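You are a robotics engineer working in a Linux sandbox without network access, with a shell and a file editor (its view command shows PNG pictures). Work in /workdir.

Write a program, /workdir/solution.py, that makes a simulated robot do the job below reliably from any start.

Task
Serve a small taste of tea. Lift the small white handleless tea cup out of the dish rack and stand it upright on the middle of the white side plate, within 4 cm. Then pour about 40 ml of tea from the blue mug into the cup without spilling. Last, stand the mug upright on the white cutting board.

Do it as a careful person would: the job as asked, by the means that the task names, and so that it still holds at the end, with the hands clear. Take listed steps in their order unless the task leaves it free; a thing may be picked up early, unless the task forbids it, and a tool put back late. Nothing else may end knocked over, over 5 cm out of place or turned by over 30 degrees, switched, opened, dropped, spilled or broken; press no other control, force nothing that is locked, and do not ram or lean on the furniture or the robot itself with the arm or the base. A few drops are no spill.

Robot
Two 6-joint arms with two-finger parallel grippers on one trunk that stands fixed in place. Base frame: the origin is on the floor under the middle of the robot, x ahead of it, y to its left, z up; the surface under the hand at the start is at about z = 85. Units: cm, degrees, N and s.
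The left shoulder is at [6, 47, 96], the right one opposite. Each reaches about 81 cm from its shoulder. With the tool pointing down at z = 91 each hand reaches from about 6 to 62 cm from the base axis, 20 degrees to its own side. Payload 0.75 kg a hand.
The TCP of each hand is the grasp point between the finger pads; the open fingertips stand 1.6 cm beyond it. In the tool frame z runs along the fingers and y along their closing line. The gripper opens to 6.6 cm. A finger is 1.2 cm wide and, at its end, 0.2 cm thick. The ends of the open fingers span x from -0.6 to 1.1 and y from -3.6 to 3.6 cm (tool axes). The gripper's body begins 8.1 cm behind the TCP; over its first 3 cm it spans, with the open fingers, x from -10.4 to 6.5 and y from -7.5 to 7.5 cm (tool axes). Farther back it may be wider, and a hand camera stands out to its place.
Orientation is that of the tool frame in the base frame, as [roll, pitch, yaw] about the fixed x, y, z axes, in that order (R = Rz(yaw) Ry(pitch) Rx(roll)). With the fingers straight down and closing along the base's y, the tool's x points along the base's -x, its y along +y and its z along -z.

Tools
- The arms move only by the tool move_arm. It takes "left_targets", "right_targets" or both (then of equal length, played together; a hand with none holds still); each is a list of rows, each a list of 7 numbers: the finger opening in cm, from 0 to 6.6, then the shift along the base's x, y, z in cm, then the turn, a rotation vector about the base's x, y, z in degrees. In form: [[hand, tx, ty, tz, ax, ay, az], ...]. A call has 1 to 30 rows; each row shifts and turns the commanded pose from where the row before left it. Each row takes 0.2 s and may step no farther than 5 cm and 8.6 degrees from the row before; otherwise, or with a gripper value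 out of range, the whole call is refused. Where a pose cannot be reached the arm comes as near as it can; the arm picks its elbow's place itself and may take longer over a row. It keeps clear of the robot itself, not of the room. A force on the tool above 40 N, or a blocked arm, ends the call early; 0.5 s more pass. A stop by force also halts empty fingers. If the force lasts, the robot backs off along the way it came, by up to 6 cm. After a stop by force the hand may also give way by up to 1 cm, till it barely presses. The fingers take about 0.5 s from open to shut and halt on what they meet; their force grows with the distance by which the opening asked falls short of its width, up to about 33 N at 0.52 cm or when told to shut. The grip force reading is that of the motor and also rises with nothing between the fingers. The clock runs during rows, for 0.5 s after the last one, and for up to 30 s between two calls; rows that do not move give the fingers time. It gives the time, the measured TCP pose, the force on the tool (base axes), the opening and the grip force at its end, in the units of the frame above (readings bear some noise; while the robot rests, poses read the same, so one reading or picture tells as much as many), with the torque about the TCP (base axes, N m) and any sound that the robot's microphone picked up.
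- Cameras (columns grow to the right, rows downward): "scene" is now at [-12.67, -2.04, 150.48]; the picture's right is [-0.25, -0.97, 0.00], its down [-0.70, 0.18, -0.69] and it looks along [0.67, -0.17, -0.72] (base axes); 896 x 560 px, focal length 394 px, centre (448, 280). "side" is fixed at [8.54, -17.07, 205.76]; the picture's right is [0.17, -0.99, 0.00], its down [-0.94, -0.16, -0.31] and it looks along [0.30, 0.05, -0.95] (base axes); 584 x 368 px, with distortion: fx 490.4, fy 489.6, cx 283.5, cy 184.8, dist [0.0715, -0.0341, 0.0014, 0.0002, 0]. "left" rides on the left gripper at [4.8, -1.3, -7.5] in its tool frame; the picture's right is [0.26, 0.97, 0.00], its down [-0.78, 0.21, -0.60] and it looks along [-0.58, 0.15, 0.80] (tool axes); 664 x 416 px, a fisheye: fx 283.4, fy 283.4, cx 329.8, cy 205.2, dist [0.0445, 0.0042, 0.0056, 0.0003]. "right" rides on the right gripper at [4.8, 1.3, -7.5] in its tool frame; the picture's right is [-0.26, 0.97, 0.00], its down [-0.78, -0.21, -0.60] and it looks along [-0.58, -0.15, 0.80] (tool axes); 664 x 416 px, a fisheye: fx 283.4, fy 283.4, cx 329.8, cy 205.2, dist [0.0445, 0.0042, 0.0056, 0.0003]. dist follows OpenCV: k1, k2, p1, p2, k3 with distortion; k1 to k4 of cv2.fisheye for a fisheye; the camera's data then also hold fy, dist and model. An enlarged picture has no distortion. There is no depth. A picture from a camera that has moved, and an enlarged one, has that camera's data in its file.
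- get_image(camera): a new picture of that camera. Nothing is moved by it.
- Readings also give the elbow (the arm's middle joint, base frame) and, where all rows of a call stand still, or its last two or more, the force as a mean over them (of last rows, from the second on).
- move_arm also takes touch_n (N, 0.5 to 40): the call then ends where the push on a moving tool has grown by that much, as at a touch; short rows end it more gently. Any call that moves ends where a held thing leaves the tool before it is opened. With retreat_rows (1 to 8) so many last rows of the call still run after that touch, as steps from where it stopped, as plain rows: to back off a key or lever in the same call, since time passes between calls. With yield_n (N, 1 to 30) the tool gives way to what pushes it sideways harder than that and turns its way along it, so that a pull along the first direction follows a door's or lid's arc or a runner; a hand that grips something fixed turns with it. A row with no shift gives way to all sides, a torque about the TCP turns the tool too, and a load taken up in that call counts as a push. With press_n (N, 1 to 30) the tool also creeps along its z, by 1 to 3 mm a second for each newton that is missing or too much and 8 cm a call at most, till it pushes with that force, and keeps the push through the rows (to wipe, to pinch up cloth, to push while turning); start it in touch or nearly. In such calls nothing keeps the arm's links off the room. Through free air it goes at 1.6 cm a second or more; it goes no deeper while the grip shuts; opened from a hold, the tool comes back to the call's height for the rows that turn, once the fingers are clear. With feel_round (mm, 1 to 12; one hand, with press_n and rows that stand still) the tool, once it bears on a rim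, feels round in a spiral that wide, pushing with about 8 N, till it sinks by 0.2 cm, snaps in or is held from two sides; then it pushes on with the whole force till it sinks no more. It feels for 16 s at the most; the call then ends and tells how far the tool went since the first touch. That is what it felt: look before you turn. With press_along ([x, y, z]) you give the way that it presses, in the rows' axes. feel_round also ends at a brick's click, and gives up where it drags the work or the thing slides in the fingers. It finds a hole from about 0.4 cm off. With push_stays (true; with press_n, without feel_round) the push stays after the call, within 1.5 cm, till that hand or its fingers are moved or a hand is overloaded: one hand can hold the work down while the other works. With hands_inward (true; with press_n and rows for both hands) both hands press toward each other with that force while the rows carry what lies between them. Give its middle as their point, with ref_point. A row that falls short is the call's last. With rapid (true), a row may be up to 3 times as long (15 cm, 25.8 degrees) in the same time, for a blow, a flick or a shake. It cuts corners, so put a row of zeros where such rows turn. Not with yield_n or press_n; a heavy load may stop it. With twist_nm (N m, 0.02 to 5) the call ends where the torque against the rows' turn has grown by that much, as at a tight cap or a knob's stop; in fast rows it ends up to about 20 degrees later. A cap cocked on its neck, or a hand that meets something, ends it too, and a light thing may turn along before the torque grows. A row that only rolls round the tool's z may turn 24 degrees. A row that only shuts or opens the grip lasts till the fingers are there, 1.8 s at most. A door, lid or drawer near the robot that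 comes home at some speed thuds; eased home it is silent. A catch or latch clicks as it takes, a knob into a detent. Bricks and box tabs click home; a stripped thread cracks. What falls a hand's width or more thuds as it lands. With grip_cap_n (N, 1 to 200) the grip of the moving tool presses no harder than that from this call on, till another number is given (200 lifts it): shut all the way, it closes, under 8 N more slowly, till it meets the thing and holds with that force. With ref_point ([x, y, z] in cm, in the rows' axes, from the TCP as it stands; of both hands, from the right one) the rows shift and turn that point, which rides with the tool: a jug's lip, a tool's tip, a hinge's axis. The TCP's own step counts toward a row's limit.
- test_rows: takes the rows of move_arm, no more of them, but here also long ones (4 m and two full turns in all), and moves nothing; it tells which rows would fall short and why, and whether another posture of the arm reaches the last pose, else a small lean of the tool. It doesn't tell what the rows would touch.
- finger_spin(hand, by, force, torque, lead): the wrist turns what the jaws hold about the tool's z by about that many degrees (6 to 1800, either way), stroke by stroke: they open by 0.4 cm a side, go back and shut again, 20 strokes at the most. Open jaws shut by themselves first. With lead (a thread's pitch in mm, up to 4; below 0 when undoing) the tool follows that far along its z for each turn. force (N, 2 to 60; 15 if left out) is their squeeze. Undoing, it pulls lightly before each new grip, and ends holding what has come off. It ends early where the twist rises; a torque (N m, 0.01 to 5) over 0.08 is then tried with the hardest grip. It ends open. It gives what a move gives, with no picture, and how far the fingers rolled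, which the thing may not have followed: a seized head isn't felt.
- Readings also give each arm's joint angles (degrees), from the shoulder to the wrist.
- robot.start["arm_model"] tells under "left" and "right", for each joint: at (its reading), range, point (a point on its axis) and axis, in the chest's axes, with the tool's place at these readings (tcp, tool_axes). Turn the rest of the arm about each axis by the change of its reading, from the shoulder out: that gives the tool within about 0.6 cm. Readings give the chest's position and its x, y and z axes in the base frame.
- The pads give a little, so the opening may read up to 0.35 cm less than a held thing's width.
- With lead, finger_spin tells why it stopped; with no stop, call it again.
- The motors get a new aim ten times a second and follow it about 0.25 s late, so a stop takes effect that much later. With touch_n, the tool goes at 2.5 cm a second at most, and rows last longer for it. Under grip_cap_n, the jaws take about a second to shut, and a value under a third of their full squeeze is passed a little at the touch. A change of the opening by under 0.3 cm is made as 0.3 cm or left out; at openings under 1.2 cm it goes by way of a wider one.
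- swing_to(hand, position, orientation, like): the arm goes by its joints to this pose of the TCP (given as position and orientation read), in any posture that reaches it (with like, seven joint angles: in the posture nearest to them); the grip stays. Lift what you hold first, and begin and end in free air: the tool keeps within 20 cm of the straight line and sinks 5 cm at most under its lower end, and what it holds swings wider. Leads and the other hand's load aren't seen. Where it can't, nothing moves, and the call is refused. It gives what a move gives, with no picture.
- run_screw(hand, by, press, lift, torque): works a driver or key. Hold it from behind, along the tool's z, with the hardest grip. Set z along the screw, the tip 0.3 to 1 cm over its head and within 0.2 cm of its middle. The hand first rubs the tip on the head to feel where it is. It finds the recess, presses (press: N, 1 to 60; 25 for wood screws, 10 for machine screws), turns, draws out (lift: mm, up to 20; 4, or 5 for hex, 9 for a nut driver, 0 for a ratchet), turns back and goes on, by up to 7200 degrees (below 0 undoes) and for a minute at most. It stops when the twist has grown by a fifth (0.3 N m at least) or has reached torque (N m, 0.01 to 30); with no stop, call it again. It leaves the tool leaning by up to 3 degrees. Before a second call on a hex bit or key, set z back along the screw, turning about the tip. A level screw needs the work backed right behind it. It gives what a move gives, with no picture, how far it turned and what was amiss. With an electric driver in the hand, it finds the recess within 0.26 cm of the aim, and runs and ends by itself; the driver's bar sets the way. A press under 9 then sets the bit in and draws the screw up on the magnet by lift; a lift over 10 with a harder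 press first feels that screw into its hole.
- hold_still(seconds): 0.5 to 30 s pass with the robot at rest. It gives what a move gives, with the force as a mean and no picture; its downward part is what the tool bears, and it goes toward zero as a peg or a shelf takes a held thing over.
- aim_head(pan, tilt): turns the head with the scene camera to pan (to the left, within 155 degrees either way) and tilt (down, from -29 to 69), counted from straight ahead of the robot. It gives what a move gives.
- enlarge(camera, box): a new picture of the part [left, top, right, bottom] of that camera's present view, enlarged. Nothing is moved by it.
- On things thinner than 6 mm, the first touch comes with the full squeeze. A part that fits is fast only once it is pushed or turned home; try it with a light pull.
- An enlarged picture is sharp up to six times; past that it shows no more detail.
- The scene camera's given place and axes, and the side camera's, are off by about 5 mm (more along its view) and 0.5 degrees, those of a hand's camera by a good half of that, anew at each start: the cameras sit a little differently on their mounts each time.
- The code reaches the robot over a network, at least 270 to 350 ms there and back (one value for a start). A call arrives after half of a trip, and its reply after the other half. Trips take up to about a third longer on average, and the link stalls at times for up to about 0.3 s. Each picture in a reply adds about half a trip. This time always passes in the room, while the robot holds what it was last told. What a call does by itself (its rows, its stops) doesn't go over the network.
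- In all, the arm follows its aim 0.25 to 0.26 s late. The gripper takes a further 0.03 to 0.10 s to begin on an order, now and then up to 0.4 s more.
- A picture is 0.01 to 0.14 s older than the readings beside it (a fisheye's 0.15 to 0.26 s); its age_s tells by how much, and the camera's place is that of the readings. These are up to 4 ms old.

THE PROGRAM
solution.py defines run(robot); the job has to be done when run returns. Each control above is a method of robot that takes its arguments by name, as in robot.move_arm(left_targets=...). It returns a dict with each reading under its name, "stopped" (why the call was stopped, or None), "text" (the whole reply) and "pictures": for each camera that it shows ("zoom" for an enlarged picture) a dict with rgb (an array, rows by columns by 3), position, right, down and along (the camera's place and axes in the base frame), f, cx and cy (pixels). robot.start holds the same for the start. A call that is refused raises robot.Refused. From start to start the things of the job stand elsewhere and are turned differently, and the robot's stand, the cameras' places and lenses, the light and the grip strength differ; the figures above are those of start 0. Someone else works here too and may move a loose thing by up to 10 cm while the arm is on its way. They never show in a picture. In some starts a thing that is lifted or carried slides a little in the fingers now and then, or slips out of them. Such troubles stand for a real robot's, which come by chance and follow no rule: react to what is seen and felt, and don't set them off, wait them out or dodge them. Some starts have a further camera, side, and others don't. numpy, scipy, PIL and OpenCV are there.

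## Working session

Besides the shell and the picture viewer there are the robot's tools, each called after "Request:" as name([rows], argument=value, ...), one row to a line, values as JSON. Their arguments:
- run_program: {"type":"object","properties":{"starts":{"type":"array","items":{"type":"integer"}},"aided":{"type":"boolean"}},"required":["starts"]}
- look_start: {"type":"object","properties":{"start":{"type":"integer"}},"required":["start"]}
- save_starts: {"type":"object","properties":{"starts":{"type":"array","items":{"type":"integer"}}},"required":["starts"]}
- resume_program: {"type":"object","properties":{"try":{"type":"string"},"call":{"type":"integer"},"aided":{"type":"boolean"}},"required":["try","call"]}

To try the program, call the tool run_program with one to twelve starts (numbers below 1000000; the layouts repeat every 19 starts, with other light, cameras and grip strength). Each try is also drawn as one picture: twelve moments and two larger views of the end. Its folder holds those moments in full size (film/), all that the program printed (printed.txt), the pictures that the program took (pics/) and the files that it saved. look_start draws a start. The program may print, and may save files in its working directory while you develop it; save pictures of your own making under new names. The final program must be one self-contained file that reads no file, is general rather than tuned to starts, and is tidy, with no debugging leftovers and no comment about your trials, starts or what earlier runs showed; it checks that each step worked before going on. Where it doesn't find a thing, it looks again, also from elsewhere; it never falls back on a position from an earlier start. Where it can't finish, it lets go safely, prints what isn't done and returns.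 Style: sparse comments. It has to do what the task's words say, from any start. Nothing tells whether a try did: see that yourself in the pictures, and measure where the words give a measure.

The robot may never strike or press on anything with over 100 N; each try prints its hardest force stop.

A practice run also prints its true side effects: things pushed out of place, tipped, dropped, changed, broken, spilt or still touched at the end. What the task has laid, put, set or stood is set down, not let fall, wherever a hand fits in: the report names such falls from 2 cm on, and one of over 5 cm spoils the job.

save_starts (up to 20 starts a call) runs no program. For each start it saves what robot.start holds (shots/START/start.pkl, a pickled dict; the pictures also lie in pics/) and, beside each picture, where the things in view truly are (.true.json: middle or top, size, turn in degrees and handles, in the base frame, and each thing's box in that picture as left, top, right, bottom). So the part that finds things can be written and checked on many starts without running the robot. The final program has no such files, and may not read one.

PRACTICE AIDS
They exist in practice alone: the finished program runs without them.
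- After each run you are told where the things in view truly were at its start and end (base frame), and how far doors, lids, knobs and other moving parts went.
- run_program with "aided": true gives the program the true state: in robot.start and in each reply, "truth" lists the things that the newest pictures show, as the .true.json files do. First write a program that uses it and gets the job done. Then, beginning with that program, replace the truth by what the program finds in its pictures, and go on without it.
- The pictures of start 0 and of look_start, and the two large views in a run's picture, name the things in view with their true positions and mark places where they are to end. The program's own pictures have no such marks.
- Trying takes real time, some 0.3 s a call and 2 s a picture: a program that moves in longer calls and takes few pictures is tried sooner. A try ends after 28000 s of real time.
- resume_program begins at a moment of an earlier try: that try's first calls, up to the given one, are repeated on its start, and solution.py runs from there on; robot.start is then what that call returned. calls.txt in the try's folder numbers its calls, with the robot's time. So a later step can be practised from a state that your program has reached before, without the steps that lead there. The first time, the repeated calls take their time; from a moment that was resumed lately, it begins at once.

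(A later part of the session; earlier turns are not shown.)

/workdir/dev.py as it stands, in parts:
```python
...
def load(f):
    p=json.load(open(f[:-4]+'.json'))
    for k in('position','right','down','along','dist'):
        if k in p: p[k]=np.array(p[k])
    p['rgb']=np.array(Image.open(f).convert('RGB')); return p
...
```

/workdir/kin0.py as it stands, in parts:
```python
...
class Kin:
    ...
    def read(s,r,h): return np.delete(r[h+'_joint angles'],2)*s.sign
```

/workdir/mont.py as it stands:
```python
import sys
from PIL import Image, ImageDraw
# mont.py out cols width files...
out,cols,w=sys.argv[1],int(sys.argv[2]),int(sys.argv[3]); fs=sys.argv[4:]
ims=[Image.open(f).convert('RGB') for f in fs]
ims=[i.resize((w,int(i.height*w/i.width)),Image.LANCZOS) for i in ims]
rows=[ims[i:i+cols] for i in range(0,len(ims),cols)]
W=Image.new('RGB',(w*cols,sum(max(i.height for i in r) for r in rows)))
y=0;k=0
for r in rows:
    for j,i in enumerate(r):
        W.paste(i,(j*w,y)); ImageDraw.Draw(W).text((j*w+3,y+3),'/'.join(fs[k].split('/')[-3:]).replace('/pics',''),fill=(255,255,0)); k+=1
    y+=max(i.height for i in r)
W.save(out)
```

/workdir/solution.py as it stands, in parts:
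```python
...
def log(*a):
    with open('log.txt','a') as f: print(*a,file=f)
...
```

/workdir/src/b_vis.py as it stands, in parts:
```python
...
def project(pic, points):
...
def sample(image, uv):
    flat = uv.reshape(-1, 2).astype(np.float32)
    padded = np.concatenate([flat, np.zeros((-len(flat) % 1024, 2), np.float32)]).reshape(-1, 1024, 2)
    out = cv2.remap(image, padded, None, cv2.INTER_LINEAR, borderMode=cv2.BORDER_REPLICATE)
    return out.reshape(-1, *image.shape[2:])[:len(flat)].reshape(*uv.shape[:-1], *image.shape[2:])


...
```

View /workdir/runs/029_start166/film.png

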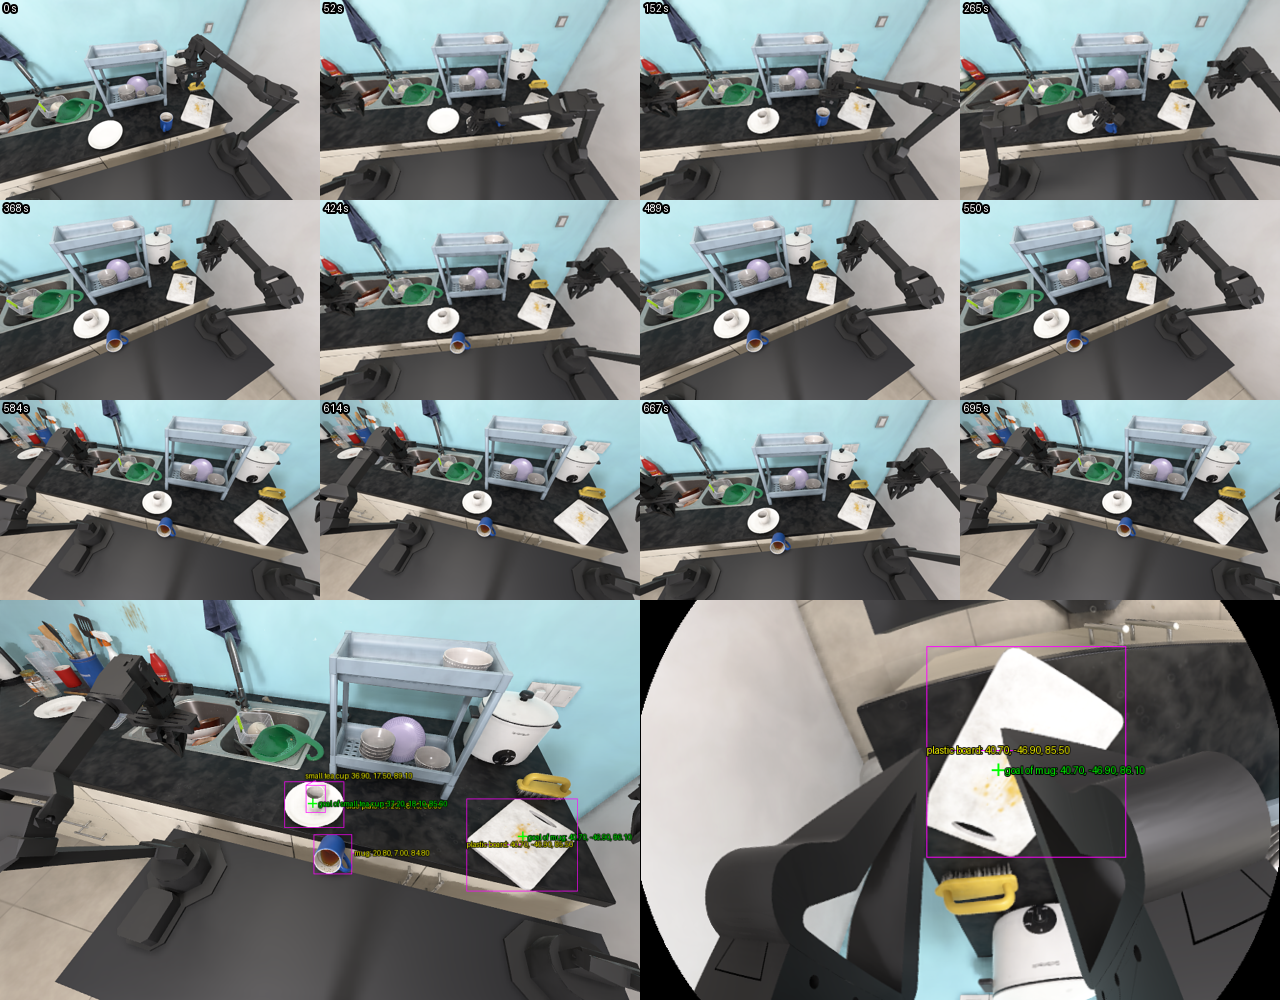

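View /workdir/runs/029_start152/film.png

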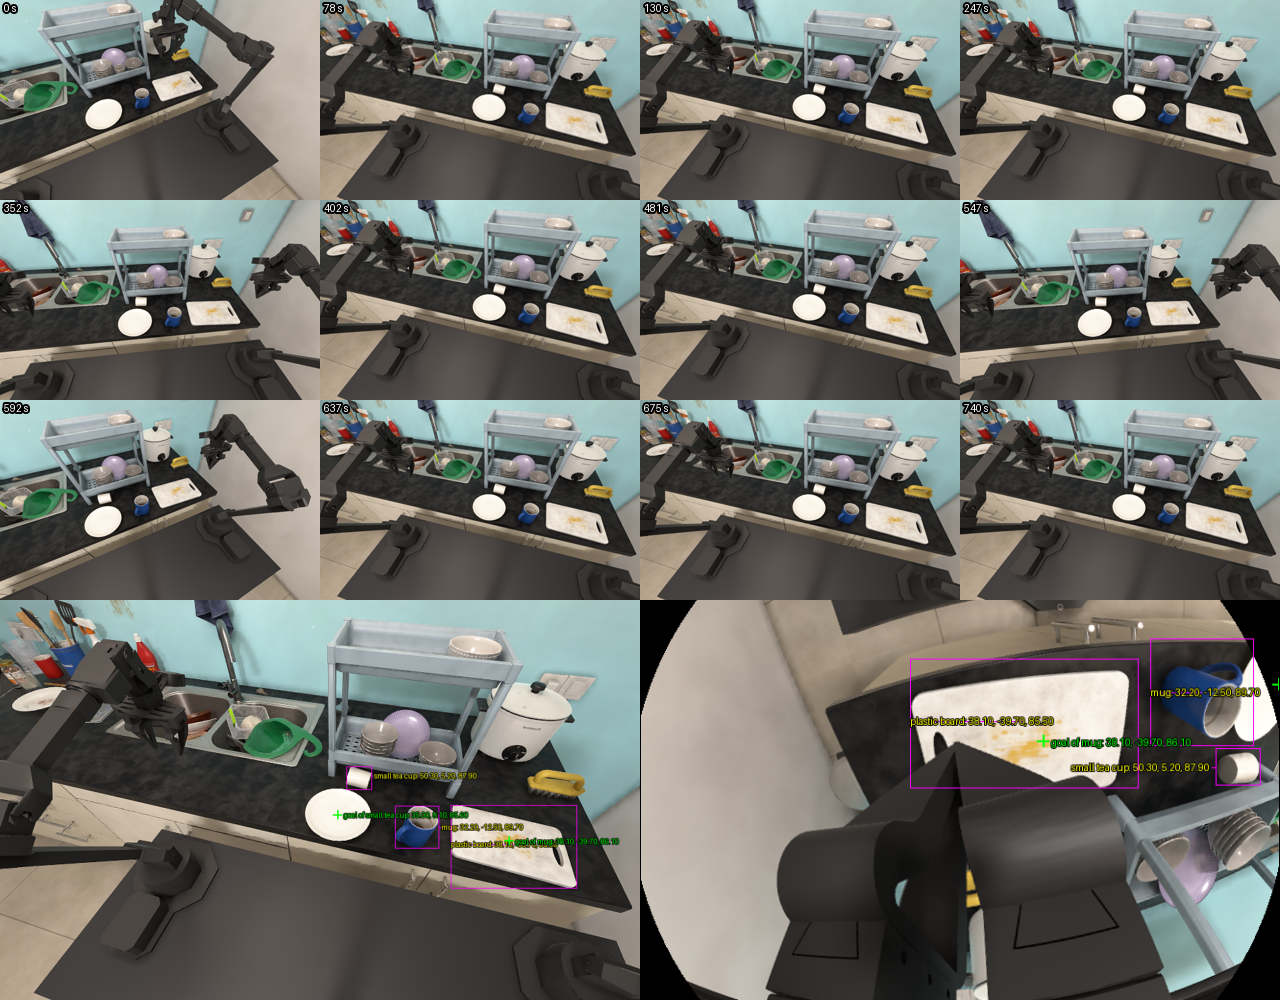

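```bash
cd /workdir/runs; awk '$2>255 && $2<305' 029_start166/calls.txt; cat ../x4.py | head -30; grep -E "SETBACK|held|STEP|lip miss|by |TRUE" 029_start156/log.txt | sed -n 8,60p | cut -c1-170
```

```text
150 258.6 s move_arm
151 259.0 s get_image
152 260.8 s move_arm
153 262.2 s move_arm
154 264.7 s move_arm
155 266.3 s move_arm
156 269.2 s move_arm
157 271.3 s move_arm
158 276.4 s move_arm
159 277.8 s aim_head
160 278.1 s get_image
161 278.9 s enlarge
162 279.6 s enlarge
163 285.5 s move_arm
164 285.9 s get_image
165 287.8 s move_arm
166 290.3 s move_arm
167 292.0 s move_arm
168 294.7 s move_arm
169 296.8 s move_arm
170 301.7 s move_arm
171 303.1 s aim_head
172 303.6 s get_image
173 304.3 s enlarge

_run=run
def run(robot):
    global HEAD_VIEWS
    job=Job(robot); job.survey(); W=dict(job.world)
    for arm in job.arms:
        j=Job(robot); j.arms=job.arms; j.world.update({k:W[k] for k in ('plate','board','rack')})
        arm.go([(arm.shoulder + [18, -30 * arm.hand, 22], DOWNWARD)], 3.5, 4)
        miss=j.seek(('mug','cup'),arm.side); miss+=j.seek(('plate','board','rack'),arm.side)
        log('LOOKOUT',arm.side,miss,{k:(j.world[k].at-W[k].at,round(wrap(j.world[k].yaw-W[k].yaw))) for k in THINGS if k not in miss})
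        job.park(arm)
    arm=job.right; arm.set_fingers(0); log('EMPTY',arm.gap); arm.set_fingers(6.6)
    p=job.planner(arm); goals=[(0,Place(np.array([45,y,94.5]),yaw)) for y in (-3,-5) for yaw in range(0,360,30)]
    goals=[g for g in goals if job.world.clearance(placed(vessel_balls(MUG),g[1].at,rot_z(g[1].yaw)),('mug','counter'))>1.2]
    cost,grip=p.pinch(MUG,[replace(g,lean=25,depth=1.9) for g in MUG_GRIPS],lambda g,q:p.carry(g,goals,q))
    log('LEAN',cost,grip)
    if grip:
        job.goals=lambda *a:goals
        job.take(arm,grip); truth(job,'lean lifted'); job.put(arm); truth(job,'lean put')
    del job.goals
    job.park(arm)
    robot.start=dict(robot.start,**{k:v for k,v in robot.hold_still(seconds=.5).items() if k!='pictures'})
    _run(robot)
   TRUE over [(' cup', [34.4, 24.5, 94.0], -1.0, 4, 90.2), ('mug', [33.6, -1.6, 89.7], -42.0, 0, 85.0)]
STEP the tea in the cup
   held [ 0.64 -0.11  0.09] [ -3.4    0.86 -57.19] [0.42, 0.41, 0.23] 0.42 depth 2.11
   held [ 0.85 -0.1   0.13] [ -3.73   2.28 -57.13] [0.43, 0.41, 0.23] 0.36 depth 1.98
   held [ 0.88 -0.13 -0.11] [ -1.61   0.97 -57.27] [0.41, 0.28, 0.17] 0.36 depth 2.08
   by arm [ 0.31 -1.98  7.67] by hand cam [ 1.43 -3.63  8.22] 0.35
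   by head [ 1.64 -3.07  8.11] tilt 62.7 hand 60.9 [0.58, 0.58, 0.58]
lip miss [-0.63  1.63 -1.52] tilt 62.7
   held [ 0.87 -0.16  0.02] [ -1.86   0.69 -57.27] [0.45, 0.33, 0.18] 0.36 depth 2.06
   by arm [-0.39 -0.29  6.2 ] by hand cam [-0.26  1.6   5.02] 0.4
   by head [ 1.68 -1.14  5.91] tilt 62.9 hand 60.7 [0.43, 0.11, 0.2]
lip miss [-0.37 -0.7   0.62] tilt 62.9
   held [ 0.86 -0.17 -0.01] [ -1.92   0.79 -57.26] [0.38, 0.33, 0.18] 0.36 depth 2.07
   by arm [-0.83 -0.99  6.8 ] by hand cam [ 0.35 -2.61  6.89] 0.25
   by head [ 0.41 -2.22  7.52] tilt 63.1 hand 60.8 [0.53, 0.53, 0.53]
lip miss [ 0.43  0.65 -0.79] tilt 63.1
   held [ 0.88 -0.15  0.01] [ -1.91   0.51 -57.27] [0.46, 0.35, 0.2] 0.36 depth 2.07
   by arm [-0.41 -0.27  5.96] by hand cam [-0.22  1.57  5.03] 0.4
   by head [ 1.64 -1.19  5.79] tilt 62.9 hand 60.5 [0.45, 0.11, 0.2]
lip miss [-0.38 -0.67  0.76] tilt 62.9
   held [ 0.88 -0.11 -0.  ] [ -2.05   0.5  -57.26] [0.42, 0.34, 0.17] 0.36 depth 2.07
   by arm [-0.72 -0.97  6.79] by hand cam [ 0.5  -2.55  6.69] 0.26
   by head [ 0.75 -2.05  7.17] tilt 63.0 hand 60.7 [0.55, 0.55, 0.55]
lip miss [ 0.22  0.6  -0.51] tilt 63.0
SETBACK the lip would not line up with the cup
   held [ 0.9  -0.1   0.17] [ -4.8    2.42 -57.05] [0.42, 0.28, 0.23] 0.36 depth 1.89
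   held [ 0.79 -0.19 -0.08] [ -2.99   1.03 -57.21] [0.47, 0.48, 0.22] 0.36 depth 1.97
   TRUE over [(' cup', [34.9, 25.1, 89.1], 5.0, 0, 85.6), ('mug', [31.7, 2.4, 94.4], 50.0, 6, 89.2)]
STEP the tea in the cup
   held [ 0.81 -0.13  0.09] [ -1.37   1.84 -57.25] [0.48, 0.44, 0.2] 0.36 depth 2.11
   held [ 0.99 -0.07  0.37] [ -1.05   2.34 -57.24] [0.41, 0.36, 0.2] 0.36 depth 1.73
   held [ 0.97 -0.11 -0.07] [ -0.29   1.72 -57.27] [0.47, 0.42, 0.13] 0.36 depth 1.8
   by arm [ 0.33 -1.98  7.47] by hand cam [ 1.22 -3.45  8.52] 0.33
   by head [ 1.2  -2.9   8.22] tilt 63.0 hand 62.0 [0.57, 0.57, 0.57]
lip miss [-0.3   1.46 -1.49] tilt 63.0
   held [ 0.95 -0.01  0.02] [  0.07   1.24 -57.29] [0.51, 0.47, 0.13] 0.36 depth 1.78
   by arm [-0.06 -0.46  5.93] by hand cam [ 1.07 -1.6   5.72] 0.36
   by head [ 1.21 -1.3   6.43] tilt 62.6 hand 61.4 [0.54, 0.54, 0.53]
lip miss [-0.29 -0.21  0.34] tilt 62.6
   held [ 0.99 -0.09 -0.02] [  0.04   1.28 -57.29] [0.47, 0.43, 0.14] 0.36 depth 1.8
   by arm [-0.39 -0.84  6.35] by hand cam [ 0.71 -1.97  6.09] 0.22
   by head [ 0.57 -1.81  7.14] tilt 62.9 hand 61.4 [0.57, 0.57, 0.57]
lip miss [ 0.28  0.25 -0.37] tilt 62.9
   held [ 1.08 -0.11  0.08] [  0.83   1.54 -57.27] [0.42, 0.41, 0.17] 0.36 depth 1.72
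   held [ 0.99 -0.2   0.03] [ -0.98   1.43 -57.27] [0.48, 0.44, 0.15] 0.36 depth 1.69
   TRUE over [(' cup', [34.9, 25.1, 89.1], 5.0, 0, 85.6), ('mug', [28.7, 4.3, 94.5], 146.0, 5, 89.2)]
STEP the mug on the board
   held [ 0.34  0.02 -0.28] [ -0.52   1.24 -57.28] [0.44, 0.42, 0.1] 0.39 depth 1.98
   held [0.33 0.06 0.02] [ -0.61   1.78 -57.27] [0.58, 0.53, 0.18] 0.39 depth 1.96
   TRUE over [(' cup', [34.9, 25.1, 89.1], 5.0, 0, 85.6), ('mug', [41.5, -36.5, 96.0], 81.0, 3, 91.0)]
```

```bash
cd /workdir/runs; grep -E "SETBACK|held|STEP|TRUE|examine cup|touched| gap [0-9.]+ \[" 029_start161/log.txt | cut -c1-170
```

```text
   examine cup [57.45 -3.15 96.7 ] [57.88 -3.24 96.3 ] 0.96
STEP the cup on the middle of the plate
   gap 1.08 [-0.06  0.17  0.37]
   TRUE lifted [(' cup', [58.4, -3.7, 101.3], -79.0, 16, 97.1), ('mug', [40.8, -16.1, 89.7], -166.0, 0, 85.0)]
   TRUE drawn [(' cup', [46.9, -3.2, 102.4], -79.0, 13, 98.2), ('mug', [40.8, -16.1, 89.7], -166.0, 0, 85.0)]
   TRUE over [(' cup', [29.6, 0.1, 93.5], -64.0, 11, 89.4), ('mug', [40.8, -16.1, 89.7], -166.0, 0, 85.0)]
   touched [0.11 0.12 0.46]
   examine cup [28.32  0.   92.  ] [29.9   0.18 91.8 ] 0.99
STEP the cup on the middle of the plate
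SETBACK the cup is not where it was
   examine cup [29.76  0.18 92.  ] [31.62  1.73 93.22] 0.15
   examine cup [36.6 -3.9 92. ] [37.15 -3.98 91.72] 0.98
STEP the cup on the middle of the plate
   gap 0.35 [-0.09 -0.07 -0.17]
   held [ 0.2  -0.15  0.28] [ -1.27   2.17 -57.24] [0.31, 0.29, 0.2] 0.35 depth 1.42
   held [ 0.22  0.06 -0.32] [  0.69  -0.13 -57.3 ] [0.3, 0.23, 0.17] 0.32 depth 1.74
   TRUE over [(' cup', [29.3, 0.2, 93.5], -51.0, 4, 89.8), ('mug', [40.8, -16.1, 89.7], -166.0, 0, 85.0)]
   touched [0.02 0.17 0.03]
   examine cup [28.9  0.  92. ] [29.34 -0.44 91.68] 0.98
STEP the cup on the middle of the plate
   gap 0.42 [ 0.06 -0.02  0.04]
   held [0.48 0.   0.14] [ -1.98   0.81 -57.26] [0.43, 0.34, 0.32] 0.35 depth 1.56
   held [0.48 0.06 0.05] [ -0.36  -1.04 -57.29] [0.36, 0.28, 0.2] 0.35 depth 1.51
   TRUE over [(' cup', [38.1, 15.6, 94.0], -46.0, 3, 90.3), ('mug', [40.8, -16.1, 89.7], -166.0, 0, 85.0)]
   touched [ 0.08 -0.12 -0.12]
   examine cup [38.25 15.25 92.6 ] [37.97 14.82 92.04] 0.81
STEP the tea in the cup
   gap 0.49 [-0.11 -0.01  0.02]
   held [ 0.22 -0.19  0.04] [ -1.68  -1.21 -57.26] [0.51, 0.5, 0.15] 0.49 depth 1.66
   held [ 0.22 -0.17  0.02] [ -1.46  -1.   -57.27] [0.51, 0.48, 0.22] 0.49 depth 1.64
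   TRUE over [(' cup', [38.0, 15.2, 89.1], -48.0, 0, 85.6), ('mug', [28.9, -1.6, 94.6], -145.0, 1, 89.8)]
   touched [0.14 0.13 0.09]
   examine cup [37.49 14.67 92.6 ] [37.88 14.79 92.15] 0.8
STEP the tea in the cup
   gap 0.45 [0.06 0.06 0.06]
   held [ 0.45 -0.14  0.83] [  0.35   2.53 -57.24] [0.43, 0.41, 0.41] 0.38 depth 1.37
   examine cup [37.49 14.67 92.6 ] [37.85 14.79 92.17] 0.73
   held [ 0.33 -0.03  0.19] [ -1.47   0.69 -57.28] [0.49, 0.49, 0.29] 0.38 depth 1.17
   examine cup [37.48 14.67 92.6 ] [37.73 14.75 92.32] 0.52
   held [ 0.35 -0.01  0.41] [ -1.87   0.27 -57.27] [0.53, 0.53, 0.42] 0.35 depth 0.77
   examine cup [37.49 14.67 92.6 ] [37.67 14.72 92.41] 0.46
   held [0.35 0.01 0.01] [ -1.7   -0.02 -57.27] [0.55, 0.47, 0.13] 0.35 depth 0.76
   examine cup [37.5  14.67 92.6 ] [37.6  14.68 92.5 ] 0.47
   examine cup [37.51 14.66 92.6 ] [37.64 14.73 92.43] 0.42
   held [ 0.35 -0.06  0.05] [ -1.7    0.23 -57.27] [0.57, 0.51, 0.13] 0.35 depth 0.71
   examine cup [37.49 14.68 92.6 ] [37.68 14.72 92.39] 0.5
   held [ 0.42 -0.01  0.02] [ -1.25   0.94 -57.28] [0.55, 0.51, 0.21] 0.35 depth 0.69
   held [ 0.52 -0.18  0.02] [ -1.87   0.69 -57.27] [0.53, 0.49, 0.19] 0.35 depth 0.67
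   TRUE over [(' cup', [38.0, 15.2, 89.1], -48.0, 0, 85.6), ('mug', [29.2, 1.1, 94.2], 177.0, 5, 89.1)]
   touched [ 0.09 -0.02  0.03]
   examine cup [37.5  14.66 92.6 ] [37.87 14.79 92.17] 0.8
STEP the mug on the board
   gap 0.42 [0.07 0.02 0.18]
   held [ 0.31 -0.02  1.67] [  0.27   1.35 -57.28] [0.47, 0.45, 0.42] 0.35 depth 0.03
   touched [-0.03  0.19 -0.42]
SETBACK the mug has slid in the fingers
   examine cup [37.49 14.67 92.6 ] [37.86 14.79 92.17] 0.81
STEP the mug on the board
   gap 0.35 [ 0.    0.13 -0.11]
   held [ 0.02 -0.01  0.12] [ -2.74   1.22 -57.22] [0.37, 0.31, 0.15] 0.35 depth 1.58
   held [-0.04 -0.   -0.05] [ -2.65   0.39 -57.24] [0.57, 0.53, 0.24] 0.35 depth 1.63
   TRUE over [(' cup', [38.0, 15.2, 89.1], -48.0, 0, 85.6), ('mug', [38.9, -39.4, 96.0], 114.0, 1, 91.2)]
   touched [ 0.22 -0.05 -0.52]
   examine cup [37.49 14.67 92.6 ] [37.87 14.79 92.16] 0.8
```

```bash
cd /workdir; cat > x5.py <<'E'

def run(robot):
    def show(tag, r):
        T=r.get('truth') or robot.get_image(camera='scene')['truth']
        log(tag, r['time'], r['left_position'], r['left_opening'], r['left_finger_force'], r['stopped'], [(t['centre'],t['yaw'],t['tilt'],t['foot_top_z']) for t in T if t['name']=='mug'])
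    r=robot.hold_still(seconds=0.5); show('start',r)
    for i in range(12):
        r=robot.move_arm(left_targets=[[0,0,0,0.6,0,0,0]])
        r.pop('truth',None)
        show(i,r)
    for i in range(6):
        r=robot.hold_still(seconds=1); r.pop('truth',None); show('hold',r)
E
python3 - <<'E'
s=open('/workdir/x5.py').read()
open('/workdir/solution.py','w').write("def log(*a):\n    with open('log.txt','a') as f: print(*a,file=f)\n"+s)
E
```

```text
(no output)
```

Request:
resume_program(try="029_start166", call=155, aided=true)

```text
start 166: the program ran to its end; ended at 303 s after 37 calls; force stops 0; side effects: tea mug is still touched; picture: runs/030_start166/film.png
truly, at the start (base frame, cm): small tea cup middle [58.0, -7.8, 93.2], turned -90.0 degrees; side plate top [37.2, 18.1, 85.6], turned -109.0 degrees; mug middle [31.5, -18.2, 89.7], turned 151.0 degrees; board top [40.7, -46.9, 86.1], turned -40.0 degrees; beaded rice bowl middle [62.1, -16.3, 123.6], turned -60.0 degrees; plastic board middle [40.7, -46.9, 85.5], turned -40.0 degrees; beaded rice bowl middle [60.3, -17.8, 92.8], turned -90.0 degrees; dish rack middle [63.0, -4.3, 106.0], turned -90.0 degrees; side plate middle [37.2, 18.1, 86.0], turned -109.0 degrees
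truly, at the end (base frame, cm): small tea cup middle [36.9, 17.5, 89.1], turned -58.0 degrees; side plate top [37.2, 18.1, 85.6], turned -109.0 degrees; mug middle [29.3, 1.5, 92.3], turned -153.0 degrees; board top [40.7, -46.9, 86.1], turned -40.0 degrees; side plate middle [37.2, 18.1, 86.0], turned -109.0 degrees; plastic board middle [40.7, -46.9, 85.5], turned -40.0 degrees; cream soup bowl middle [60.2, 1.4, 97.8], turned -90.0 degrees; cream soup bowl middle [60.2, 1.4, 96.4], turned -90.0 degrees; cream soup bowl middle [60.2, 1.4, 95.1], turned -90.0 degrees; cream soup bowl middle [60.2, 1.4, 93.7], turned -90.0 degrees; cream soup bowl middle [60.2, 1.5, 92.4], turned -90.0 degrees; dish rack middle [62.9, -4.3, 106.0], turned -90.0 degrees; beaded rice bowl middle [60.3, -17.8, 92.8], turned -90.0 degrees; patterned side plate middle [69.1, -7.1, 94.6], turned -99.0 degrees
truly, parts that move: rice cooker heat dial turns from 210 (shut) to 0 (open) degrees: 210 at the start, 210 to 210 on the way, 210 at the end; left store cupboard door turns from 0 (shut) to 108 (open) degrees: 0 at the start, 0 to 0 on the way, 0 at the end
```

```bash
cd /workdir; cat runs/030_start166/log.txt
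```

```text
start 267.9 [27.68, 4.02, 93.04] 0.43 23.0 None [([29.1, 0.6, 89.8], -151.0, 1, [85.0, 94.6])]
0 268.9 [27.6, 4.22, 93.04] 0.43 23.2 None [([29.0, 0.8, 89.8], -151.0, 0, [85.0, 94.5])]
1 270.7 [27.52, 4.42, 93.16] 0.43 23.1 None [([28.8, 1.0, 89.8], -151.0, 1, [85.0, 94.6])]
2 272.4 [27.51, 4.42, 93.54] 0.43 22.8 None [([28.8, 1.0, 90.2], -151.0, 1, [85.3, 95.0])]
3 274.1 [27.52, 4.4, 93.99] 0.43 23.6 None [([28.8, 1.0, 90.6], -151.0, 2, [85.7, 95.5])]
4 275.8 [27.55, 4.33, 94.47] 0.43 23.1 None [([28.9, 1.0, 91.1], -151.0, 2, [86.2, 96.0])]
5 277.5 [27.53, 4.32, 94.86] 0.43 23.0 None [([28.9, 1.0, 91.5], -151.0, 2, [86.6, 96.4])]
6 279.3 [27.57, 4.32, 95.33] 0.43 23.4 None [([28.9, 1.0, 91.9], -151.0, 2, [87.0, 96.8])]
7 281.1 [27.55, 4.35, 95.75] 0.43 22.9 None [([28.8, 1.0, 92.3], -151.0, 2, [87.4, 97.3])]
8 282.7 [27.57, 4.35, 96.23] 0.43 22.9 None [([28.8, 1.0, 92.9], -151.0, 3, [87.9, 97.8])]
9 284.4 [27.57, 4.28, 96.89] 0.43 23.5 None [([28.9, 0.9, 93.5], -151.0, 2, [88.5, 98.4])]
10 286.0 [27.66, 4.17, 97.65] 1.22 0.6 None [([29.3, 1.6, 91.4], -153.0, 8, [85.7, 97.0])]
11 287.8 [27.62, 4.18, 98.22] 0.36 22.6 None [([29.3, 1.6, 91.9], -153.0, 8, [86.3, 97.6])]
hold 290.3 [27.65, 4.14, 98.34] 0.36 23.0 None [([29.3, 1.5, 92.0], -153.0, 8, [86.4, 97.7])]
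hold 292.7 [27.65, 4.12, 98.41] 0.36 23.1 None [([29.3, 1.5, 92.1], -153.0, 8, [86.4, 97.7])]
hold 295.2 [27.66, 4.11, 98.46] 0.36 22.3 None [([29.3, 1.5, 92.1], -153.0, 8, [86.5, 97.8])]
hold 297.6 [27.65, 4.08, 98.51] 0.36 23.2 None [([29.3, 1.5, 92.2], -153.0, 8, [86.6, 97.8])]
hold 300.1 [27.65, 4.08, 98.55] 0.36 23.1 None [([29.3, 1.5, 92.2], -153.0, 8, [86.6, 97.9])]
hold 302.6 [27.66, 4.08, 98.58] 0.36 23.2 None [([29.3, 1.5, 92.3], -153.0, 8, [86.6, 97.9])]
```

```bash
cd /workdir; cat > solution.py <<'E'
def log(*a):
    with open('log.txt','a') as f: print(*a,file=f)
def run(robot):
    def show(tag, r):
        T=robot.get_image(camera='scene')['truth']
        log(tag, r['time'], r['right_position'], r['right_opening'], r['right_finger_force'], r['stopped'], [(t['centre'],t['yaw'],t['tilt'],t['foot_top_z']) for t in T if t['name']=='small tea cup'])
    show('start',robot.start)
    for i in range(9):
        r=robot.move_arm(right_targets=[[0,-0.7,0,0.15 if i<3 else 0.03,0,0,0]]*2)
        show(i,r)
    for i in range(3):
        r=robot.hold_still(seconds=1); show('hold',r)
E
```

```text
(no output)
```

Request:
resume_program(try="029_start152", call=16, aided=true)

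```text
start 152: the program ran to its end; ended at 55 s after 25 calls; force stops 0; side effects: tea cup is still touched; picture: runs/031_start152/film.png
truly, at the start (base frame, cm): small tea cup middle [58.0, -7.8, 93.2], turned -90.0 degrees; side plate top [35.0, 9.1, 85.6], turned 176.0 degrees; mug middle [32.2, -12.5, 89.7], turned 132.0 degrees; board top [38.1, -39.7, 86.1], turned -94.0 degrees; beaded rice bowl middle [62.1, -16.3, 123.6], turned -60.0 degrees; plastic board middle [38.1, -39.7, 85.5], turned -94.0 degrees; beaded rice bowl middle [60.3, -17.8, 92.8], turned -90.0 degrees; dish rack middle [63.0, -4.3, 106.0], turned -90.0 degrees
truly, at the end (base frame, cm): small tea cup middle [46.3, -7.1, 101.5], turned -63.0 degrees; side plate top [35.0, 9.1, 85.6], turned 176.0 degrees; mug middle [32.2, -12.5, 89.7], turned 132.0 degrees; board top [38.1, -39.7, 86.1], turned -94.0 degrees; dish rack middle [62.9, -4.3, 106.0], turned -90.0 degrees; cream soup bowl middle [60.1, 1.5, 97.8], turned -90.0 degrees; cream soup bowl middle [60.1, 1.4, 96.4], turned -90.0 degrees; cream soup bowl middle [60.1, 1.4, 95.1], turned -90.0 degrees; cream soup bowl middle [60.1, 1.4, 93.7], turned -90.0 degrees; cream soup bowl middle [60.1, 1.5, 92.4], turned -90.0 degrees; beaded rice bowl middle [60.2, -17.8, 92.8], turned -90.0 degrees; side plate middle [35.0, 9.1, 86.0], turned 176.0 degrees; beaded rice bowl middle [62.0, -16.3, 123.6], turned -60.0 degrees; patterned side plate middle [69.0, -7.1, 94.5], turned -99.0 degrees; plastic board middle [38.1, -39.7, 85.5], turned -94.0 degrees
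truly, parts that move: rice cooker heat dial turns from 210 (shut) to 0 (open) degrees: 210 at the start, 210 to 210 on the way, 210 at the end
```

```bash
cd /workdir; cat runs/031_start152/log.txt; ls runs/029_start166/pics | head -60
```

```text
start 30.3 [56.09, -5.54, 103.35] 0.71 32.6 None [([58.0, -8.0, 101.2], -83.0, 10, [97.0, 105.3])]
0 32.3 [54.97, -5.64, 103.71] 0.71 33.3 None [([56.9, -8.1, 101.5], -83.0, 9, [97.4, 105.7])]
1 34.1 [53.6, -5.76, 103.72] 0.71 32.4 None [([55.5, -8.3, 101.5], -84.0, 9, [97.4, 105.6])]
2 36.0 [52.28, -5.76, 103.77] 0.71 33.1 None [([54.2, -8.3, 101.5], -84.0, 9, [97.5, 105.6])]
3 37.8 [50.61, -5.55, 104.98] 0.71 32.4 None [([52.5, -8.0, 102.9], -83.0, 10, [98.7, 107.0])]
4 39.7 [49.3, -5.45, 105.27] 0.9 0.9 None [([52.1, -7.2, 100.9], -63.0, 10, [96.8, 105.1])]
5 41.5 [47.78, -5.52, 105.48] 0.21 33.1 None [([50.6, -7.2, 100.9], -63.0, 10, [96.7, 105.1])]
6 43.4 [46.38, -5.33, 105.58] 0.21 33.0 None [([49.2, -7.1, 101.0], -63.0, 10, [96.8, 105.2])]
7 45.2 [44.97, -5.35, 105.78] 0.21 33.0 None [([47.8, -7.1, 101.2], -63.0, 10, [97.0, 105.4])]
8 47.1 [43.57, -5.43, 105.96] 0.21 32.9 None [([46.4, -7.1, 101.4], -63.0, 10, [97.2, 105.6])]
hold 49.5 [43.5, -5.44, 105.99] 0.21 33.3 None [([46.4, -7.1, 101.4], -63.0, 10, [97.2, 105.6])]
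hold 52.0 [43.47, -5.45, 106.03] 0.21 32.6 None [([46.3, -7.1, 101.4], -63.0, 10, [97.2, 105.6])]
hold 54.4 [43.46, -5.43, 106.07] 0.21 33.4 None [([46.3, -7.1, 101.5], -63.0, 10, [97.3, 105.7])]
000_left.json
000_left.png
000_right.json
000_right.png
000_scene.json
000_scene.png
000_side.json
000_side.png
005_scene.json
005_scene.png
006_zoom.json
006_zoom.png
007_zoom.json
007_zoom.png
008_zoom.json
008_zoom.png
011_right.json
011_right.png
020_scene.json
020_scene.png
022_scene.json
022_scene.png
024_scene.json
024_scene.png
025_scene.json
025_scene.png
055_scene.json
055_scene.png
056_zoom.json
056_zoom.png
057_zoom.json
057_zoom.png
060_left.json
060_left.png
067_left.json
067_left.png
070_scene.json
070_scene.png
071_left.json
071_left.png
072_scene.json
072_scene.png
101_scene.json
101_scene.png
102_zoom.json
102_zoom.png
103_zoom.json
103_zoom.png
106_right.json
106_right.png
113_right.json
113_right.png
131_scene.json
131_scene.png
132_zoom.json
132_zoom.png
133_zoom.json
133_zoom.png
135_right.json
135_right.png
```

```bash
cd /workdir; python3 mont.py /tmp/m.png 2 660 runs/029_start166/pics/067_left.png runs/029_start166/pics/135_right.png runs/029_start166/pics/113_right.png runs/029_start166/pics/151_left.png; ls runs/029_start166/pics | sed -n 60,80p | tr '\n' ' '
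```

```text
135_right.png 142_right.json 142_right.png 145_scene.json 145_scene.png 146_right.json 146_right.png 147_scene.json 147_scene.png 173_scene.json 173_scene.png 174_zoom.json 174_zoom.png 175_zoom.json 175_zoom.png 177_left.json 177_left.png 187_scene.json 187_scene.png 188_zoom.json 188_zoom.png Traceback (most recent call last):
  File "/workdir/mont.py", line 5, in <module>
    ims=[Image.open(f).convert('RGB') for f in fs]
         ~~~~~~~~~~^^^
    fp = builtins.open(filename, "rb")
FileNotFoundError: [Errno 2] No such file or directory: 'runs/029_start166/pics/151_left.png'
```

View /tmp/m.png

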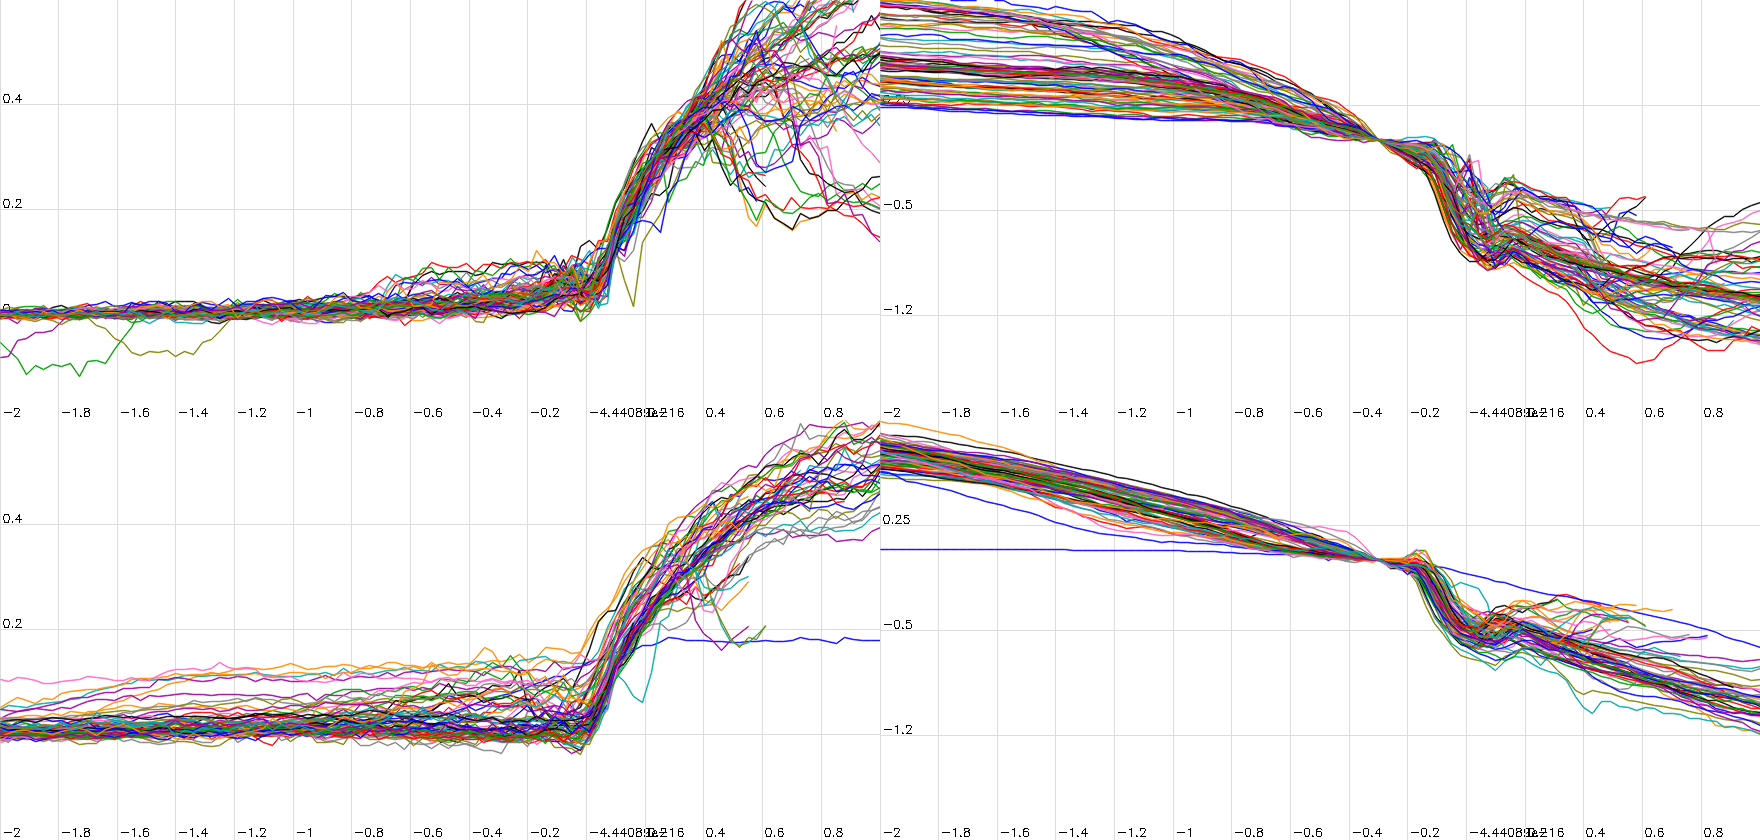

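```bash
cd /workdir; python3 mont.py /tmp/m2.png 2 600 runs/029_start166/pics/067_left.png runs/029_start166/pics/135_right.png runs/029_start166/pics/113_right.png runs/029_start166/pics/142_right.png
```

```text
(no output)
```

View /tmp/m2.png

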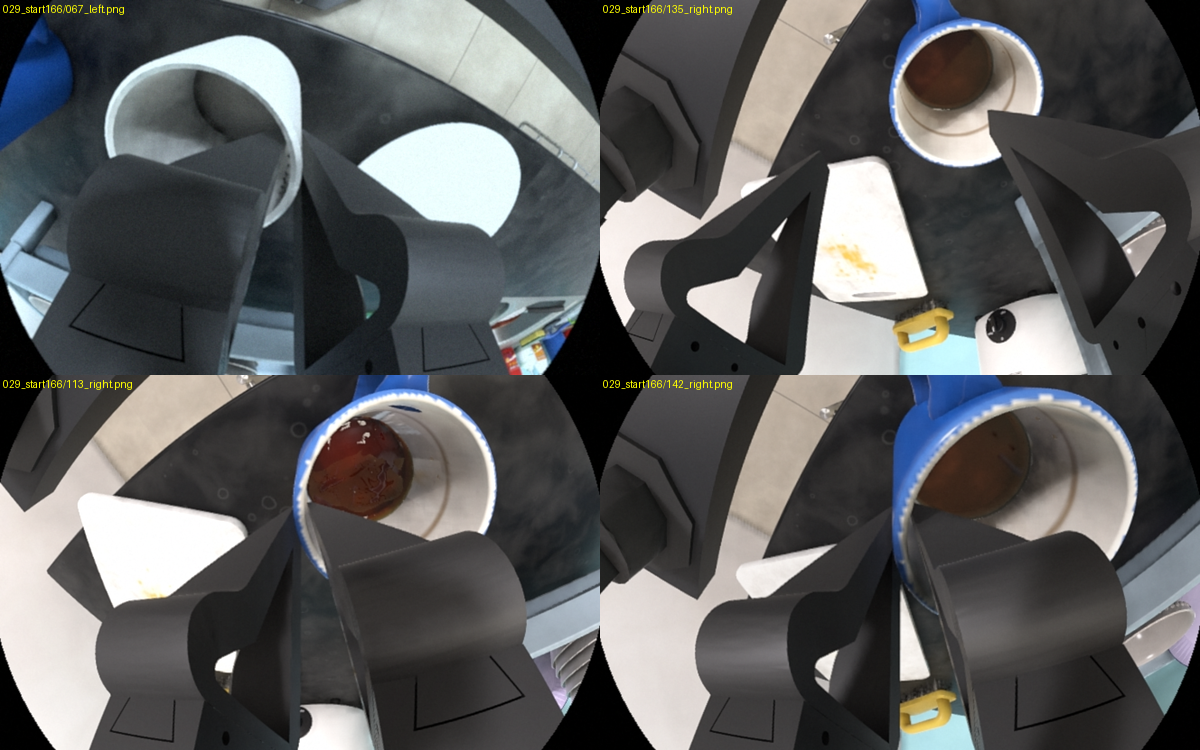

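```bash
cd /workdir; cat > /tmp/f.py <<'E'
import numpy as np, json, cv2
from PIL import Image
j=json.load(open('runs/029_start166/pics/135_right.json')); print({k:v for k,v in j.items() if k in('f','cx','cy','dist')})
im=cv2.imread('runs/029_start166/pics/135_right.png')
pic=dict(position=np.array([4.8,1.3,-7.5]),right=np.array([-0.26,0.97,0]),down=np.array([-0.78,-0.21,-0.6]),along=np.array([-0.58,-0.15,0.8]),f=j['f'],cx=j['cx'],cy=j['cy'],dist=j['dist'],model='fisheye')
exec(open('src/a_geom.py').read()); exec(open('src/b_vis.py').read())
im=np.clip(im.astype(float)**0.6*11,0,255).astype(np.uint8)
out=[]
for y in (-3.3,3.3):
    xs=np.arange(-5,5,0.02); zs=np.arange(-8,2.5,0.02)
    P=np.stack(np.meshgrid(xs,[y],zs,indexing='ij'),-1)[:,0]
    v=sample(im,project(pic,P)).transpose(1,0,2).copy()
    for x in range(-5,5): cv2.line(v,(int((x+5)*50),0),(int((x+5)*50),600),(0,255,255) if x==0 else (0,120,0),1)
    for z in range(-8,3): cv2.line(v,(0,int((z+8)*50)),(600,int((z+8)*50)),(0,255,255) if z==0 else (0,120,0),1)
    out.append(v)
cv2.imwrite('/tmp/m3.png',np.hstack(out))
E
python3 /tmp/f.py
```

```text
{'f': 283.4, 'cx': 329.8, 'cy': 205.2, 'dist': [0.0445, 0.0042, 0.0056, 0.0003]}
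```

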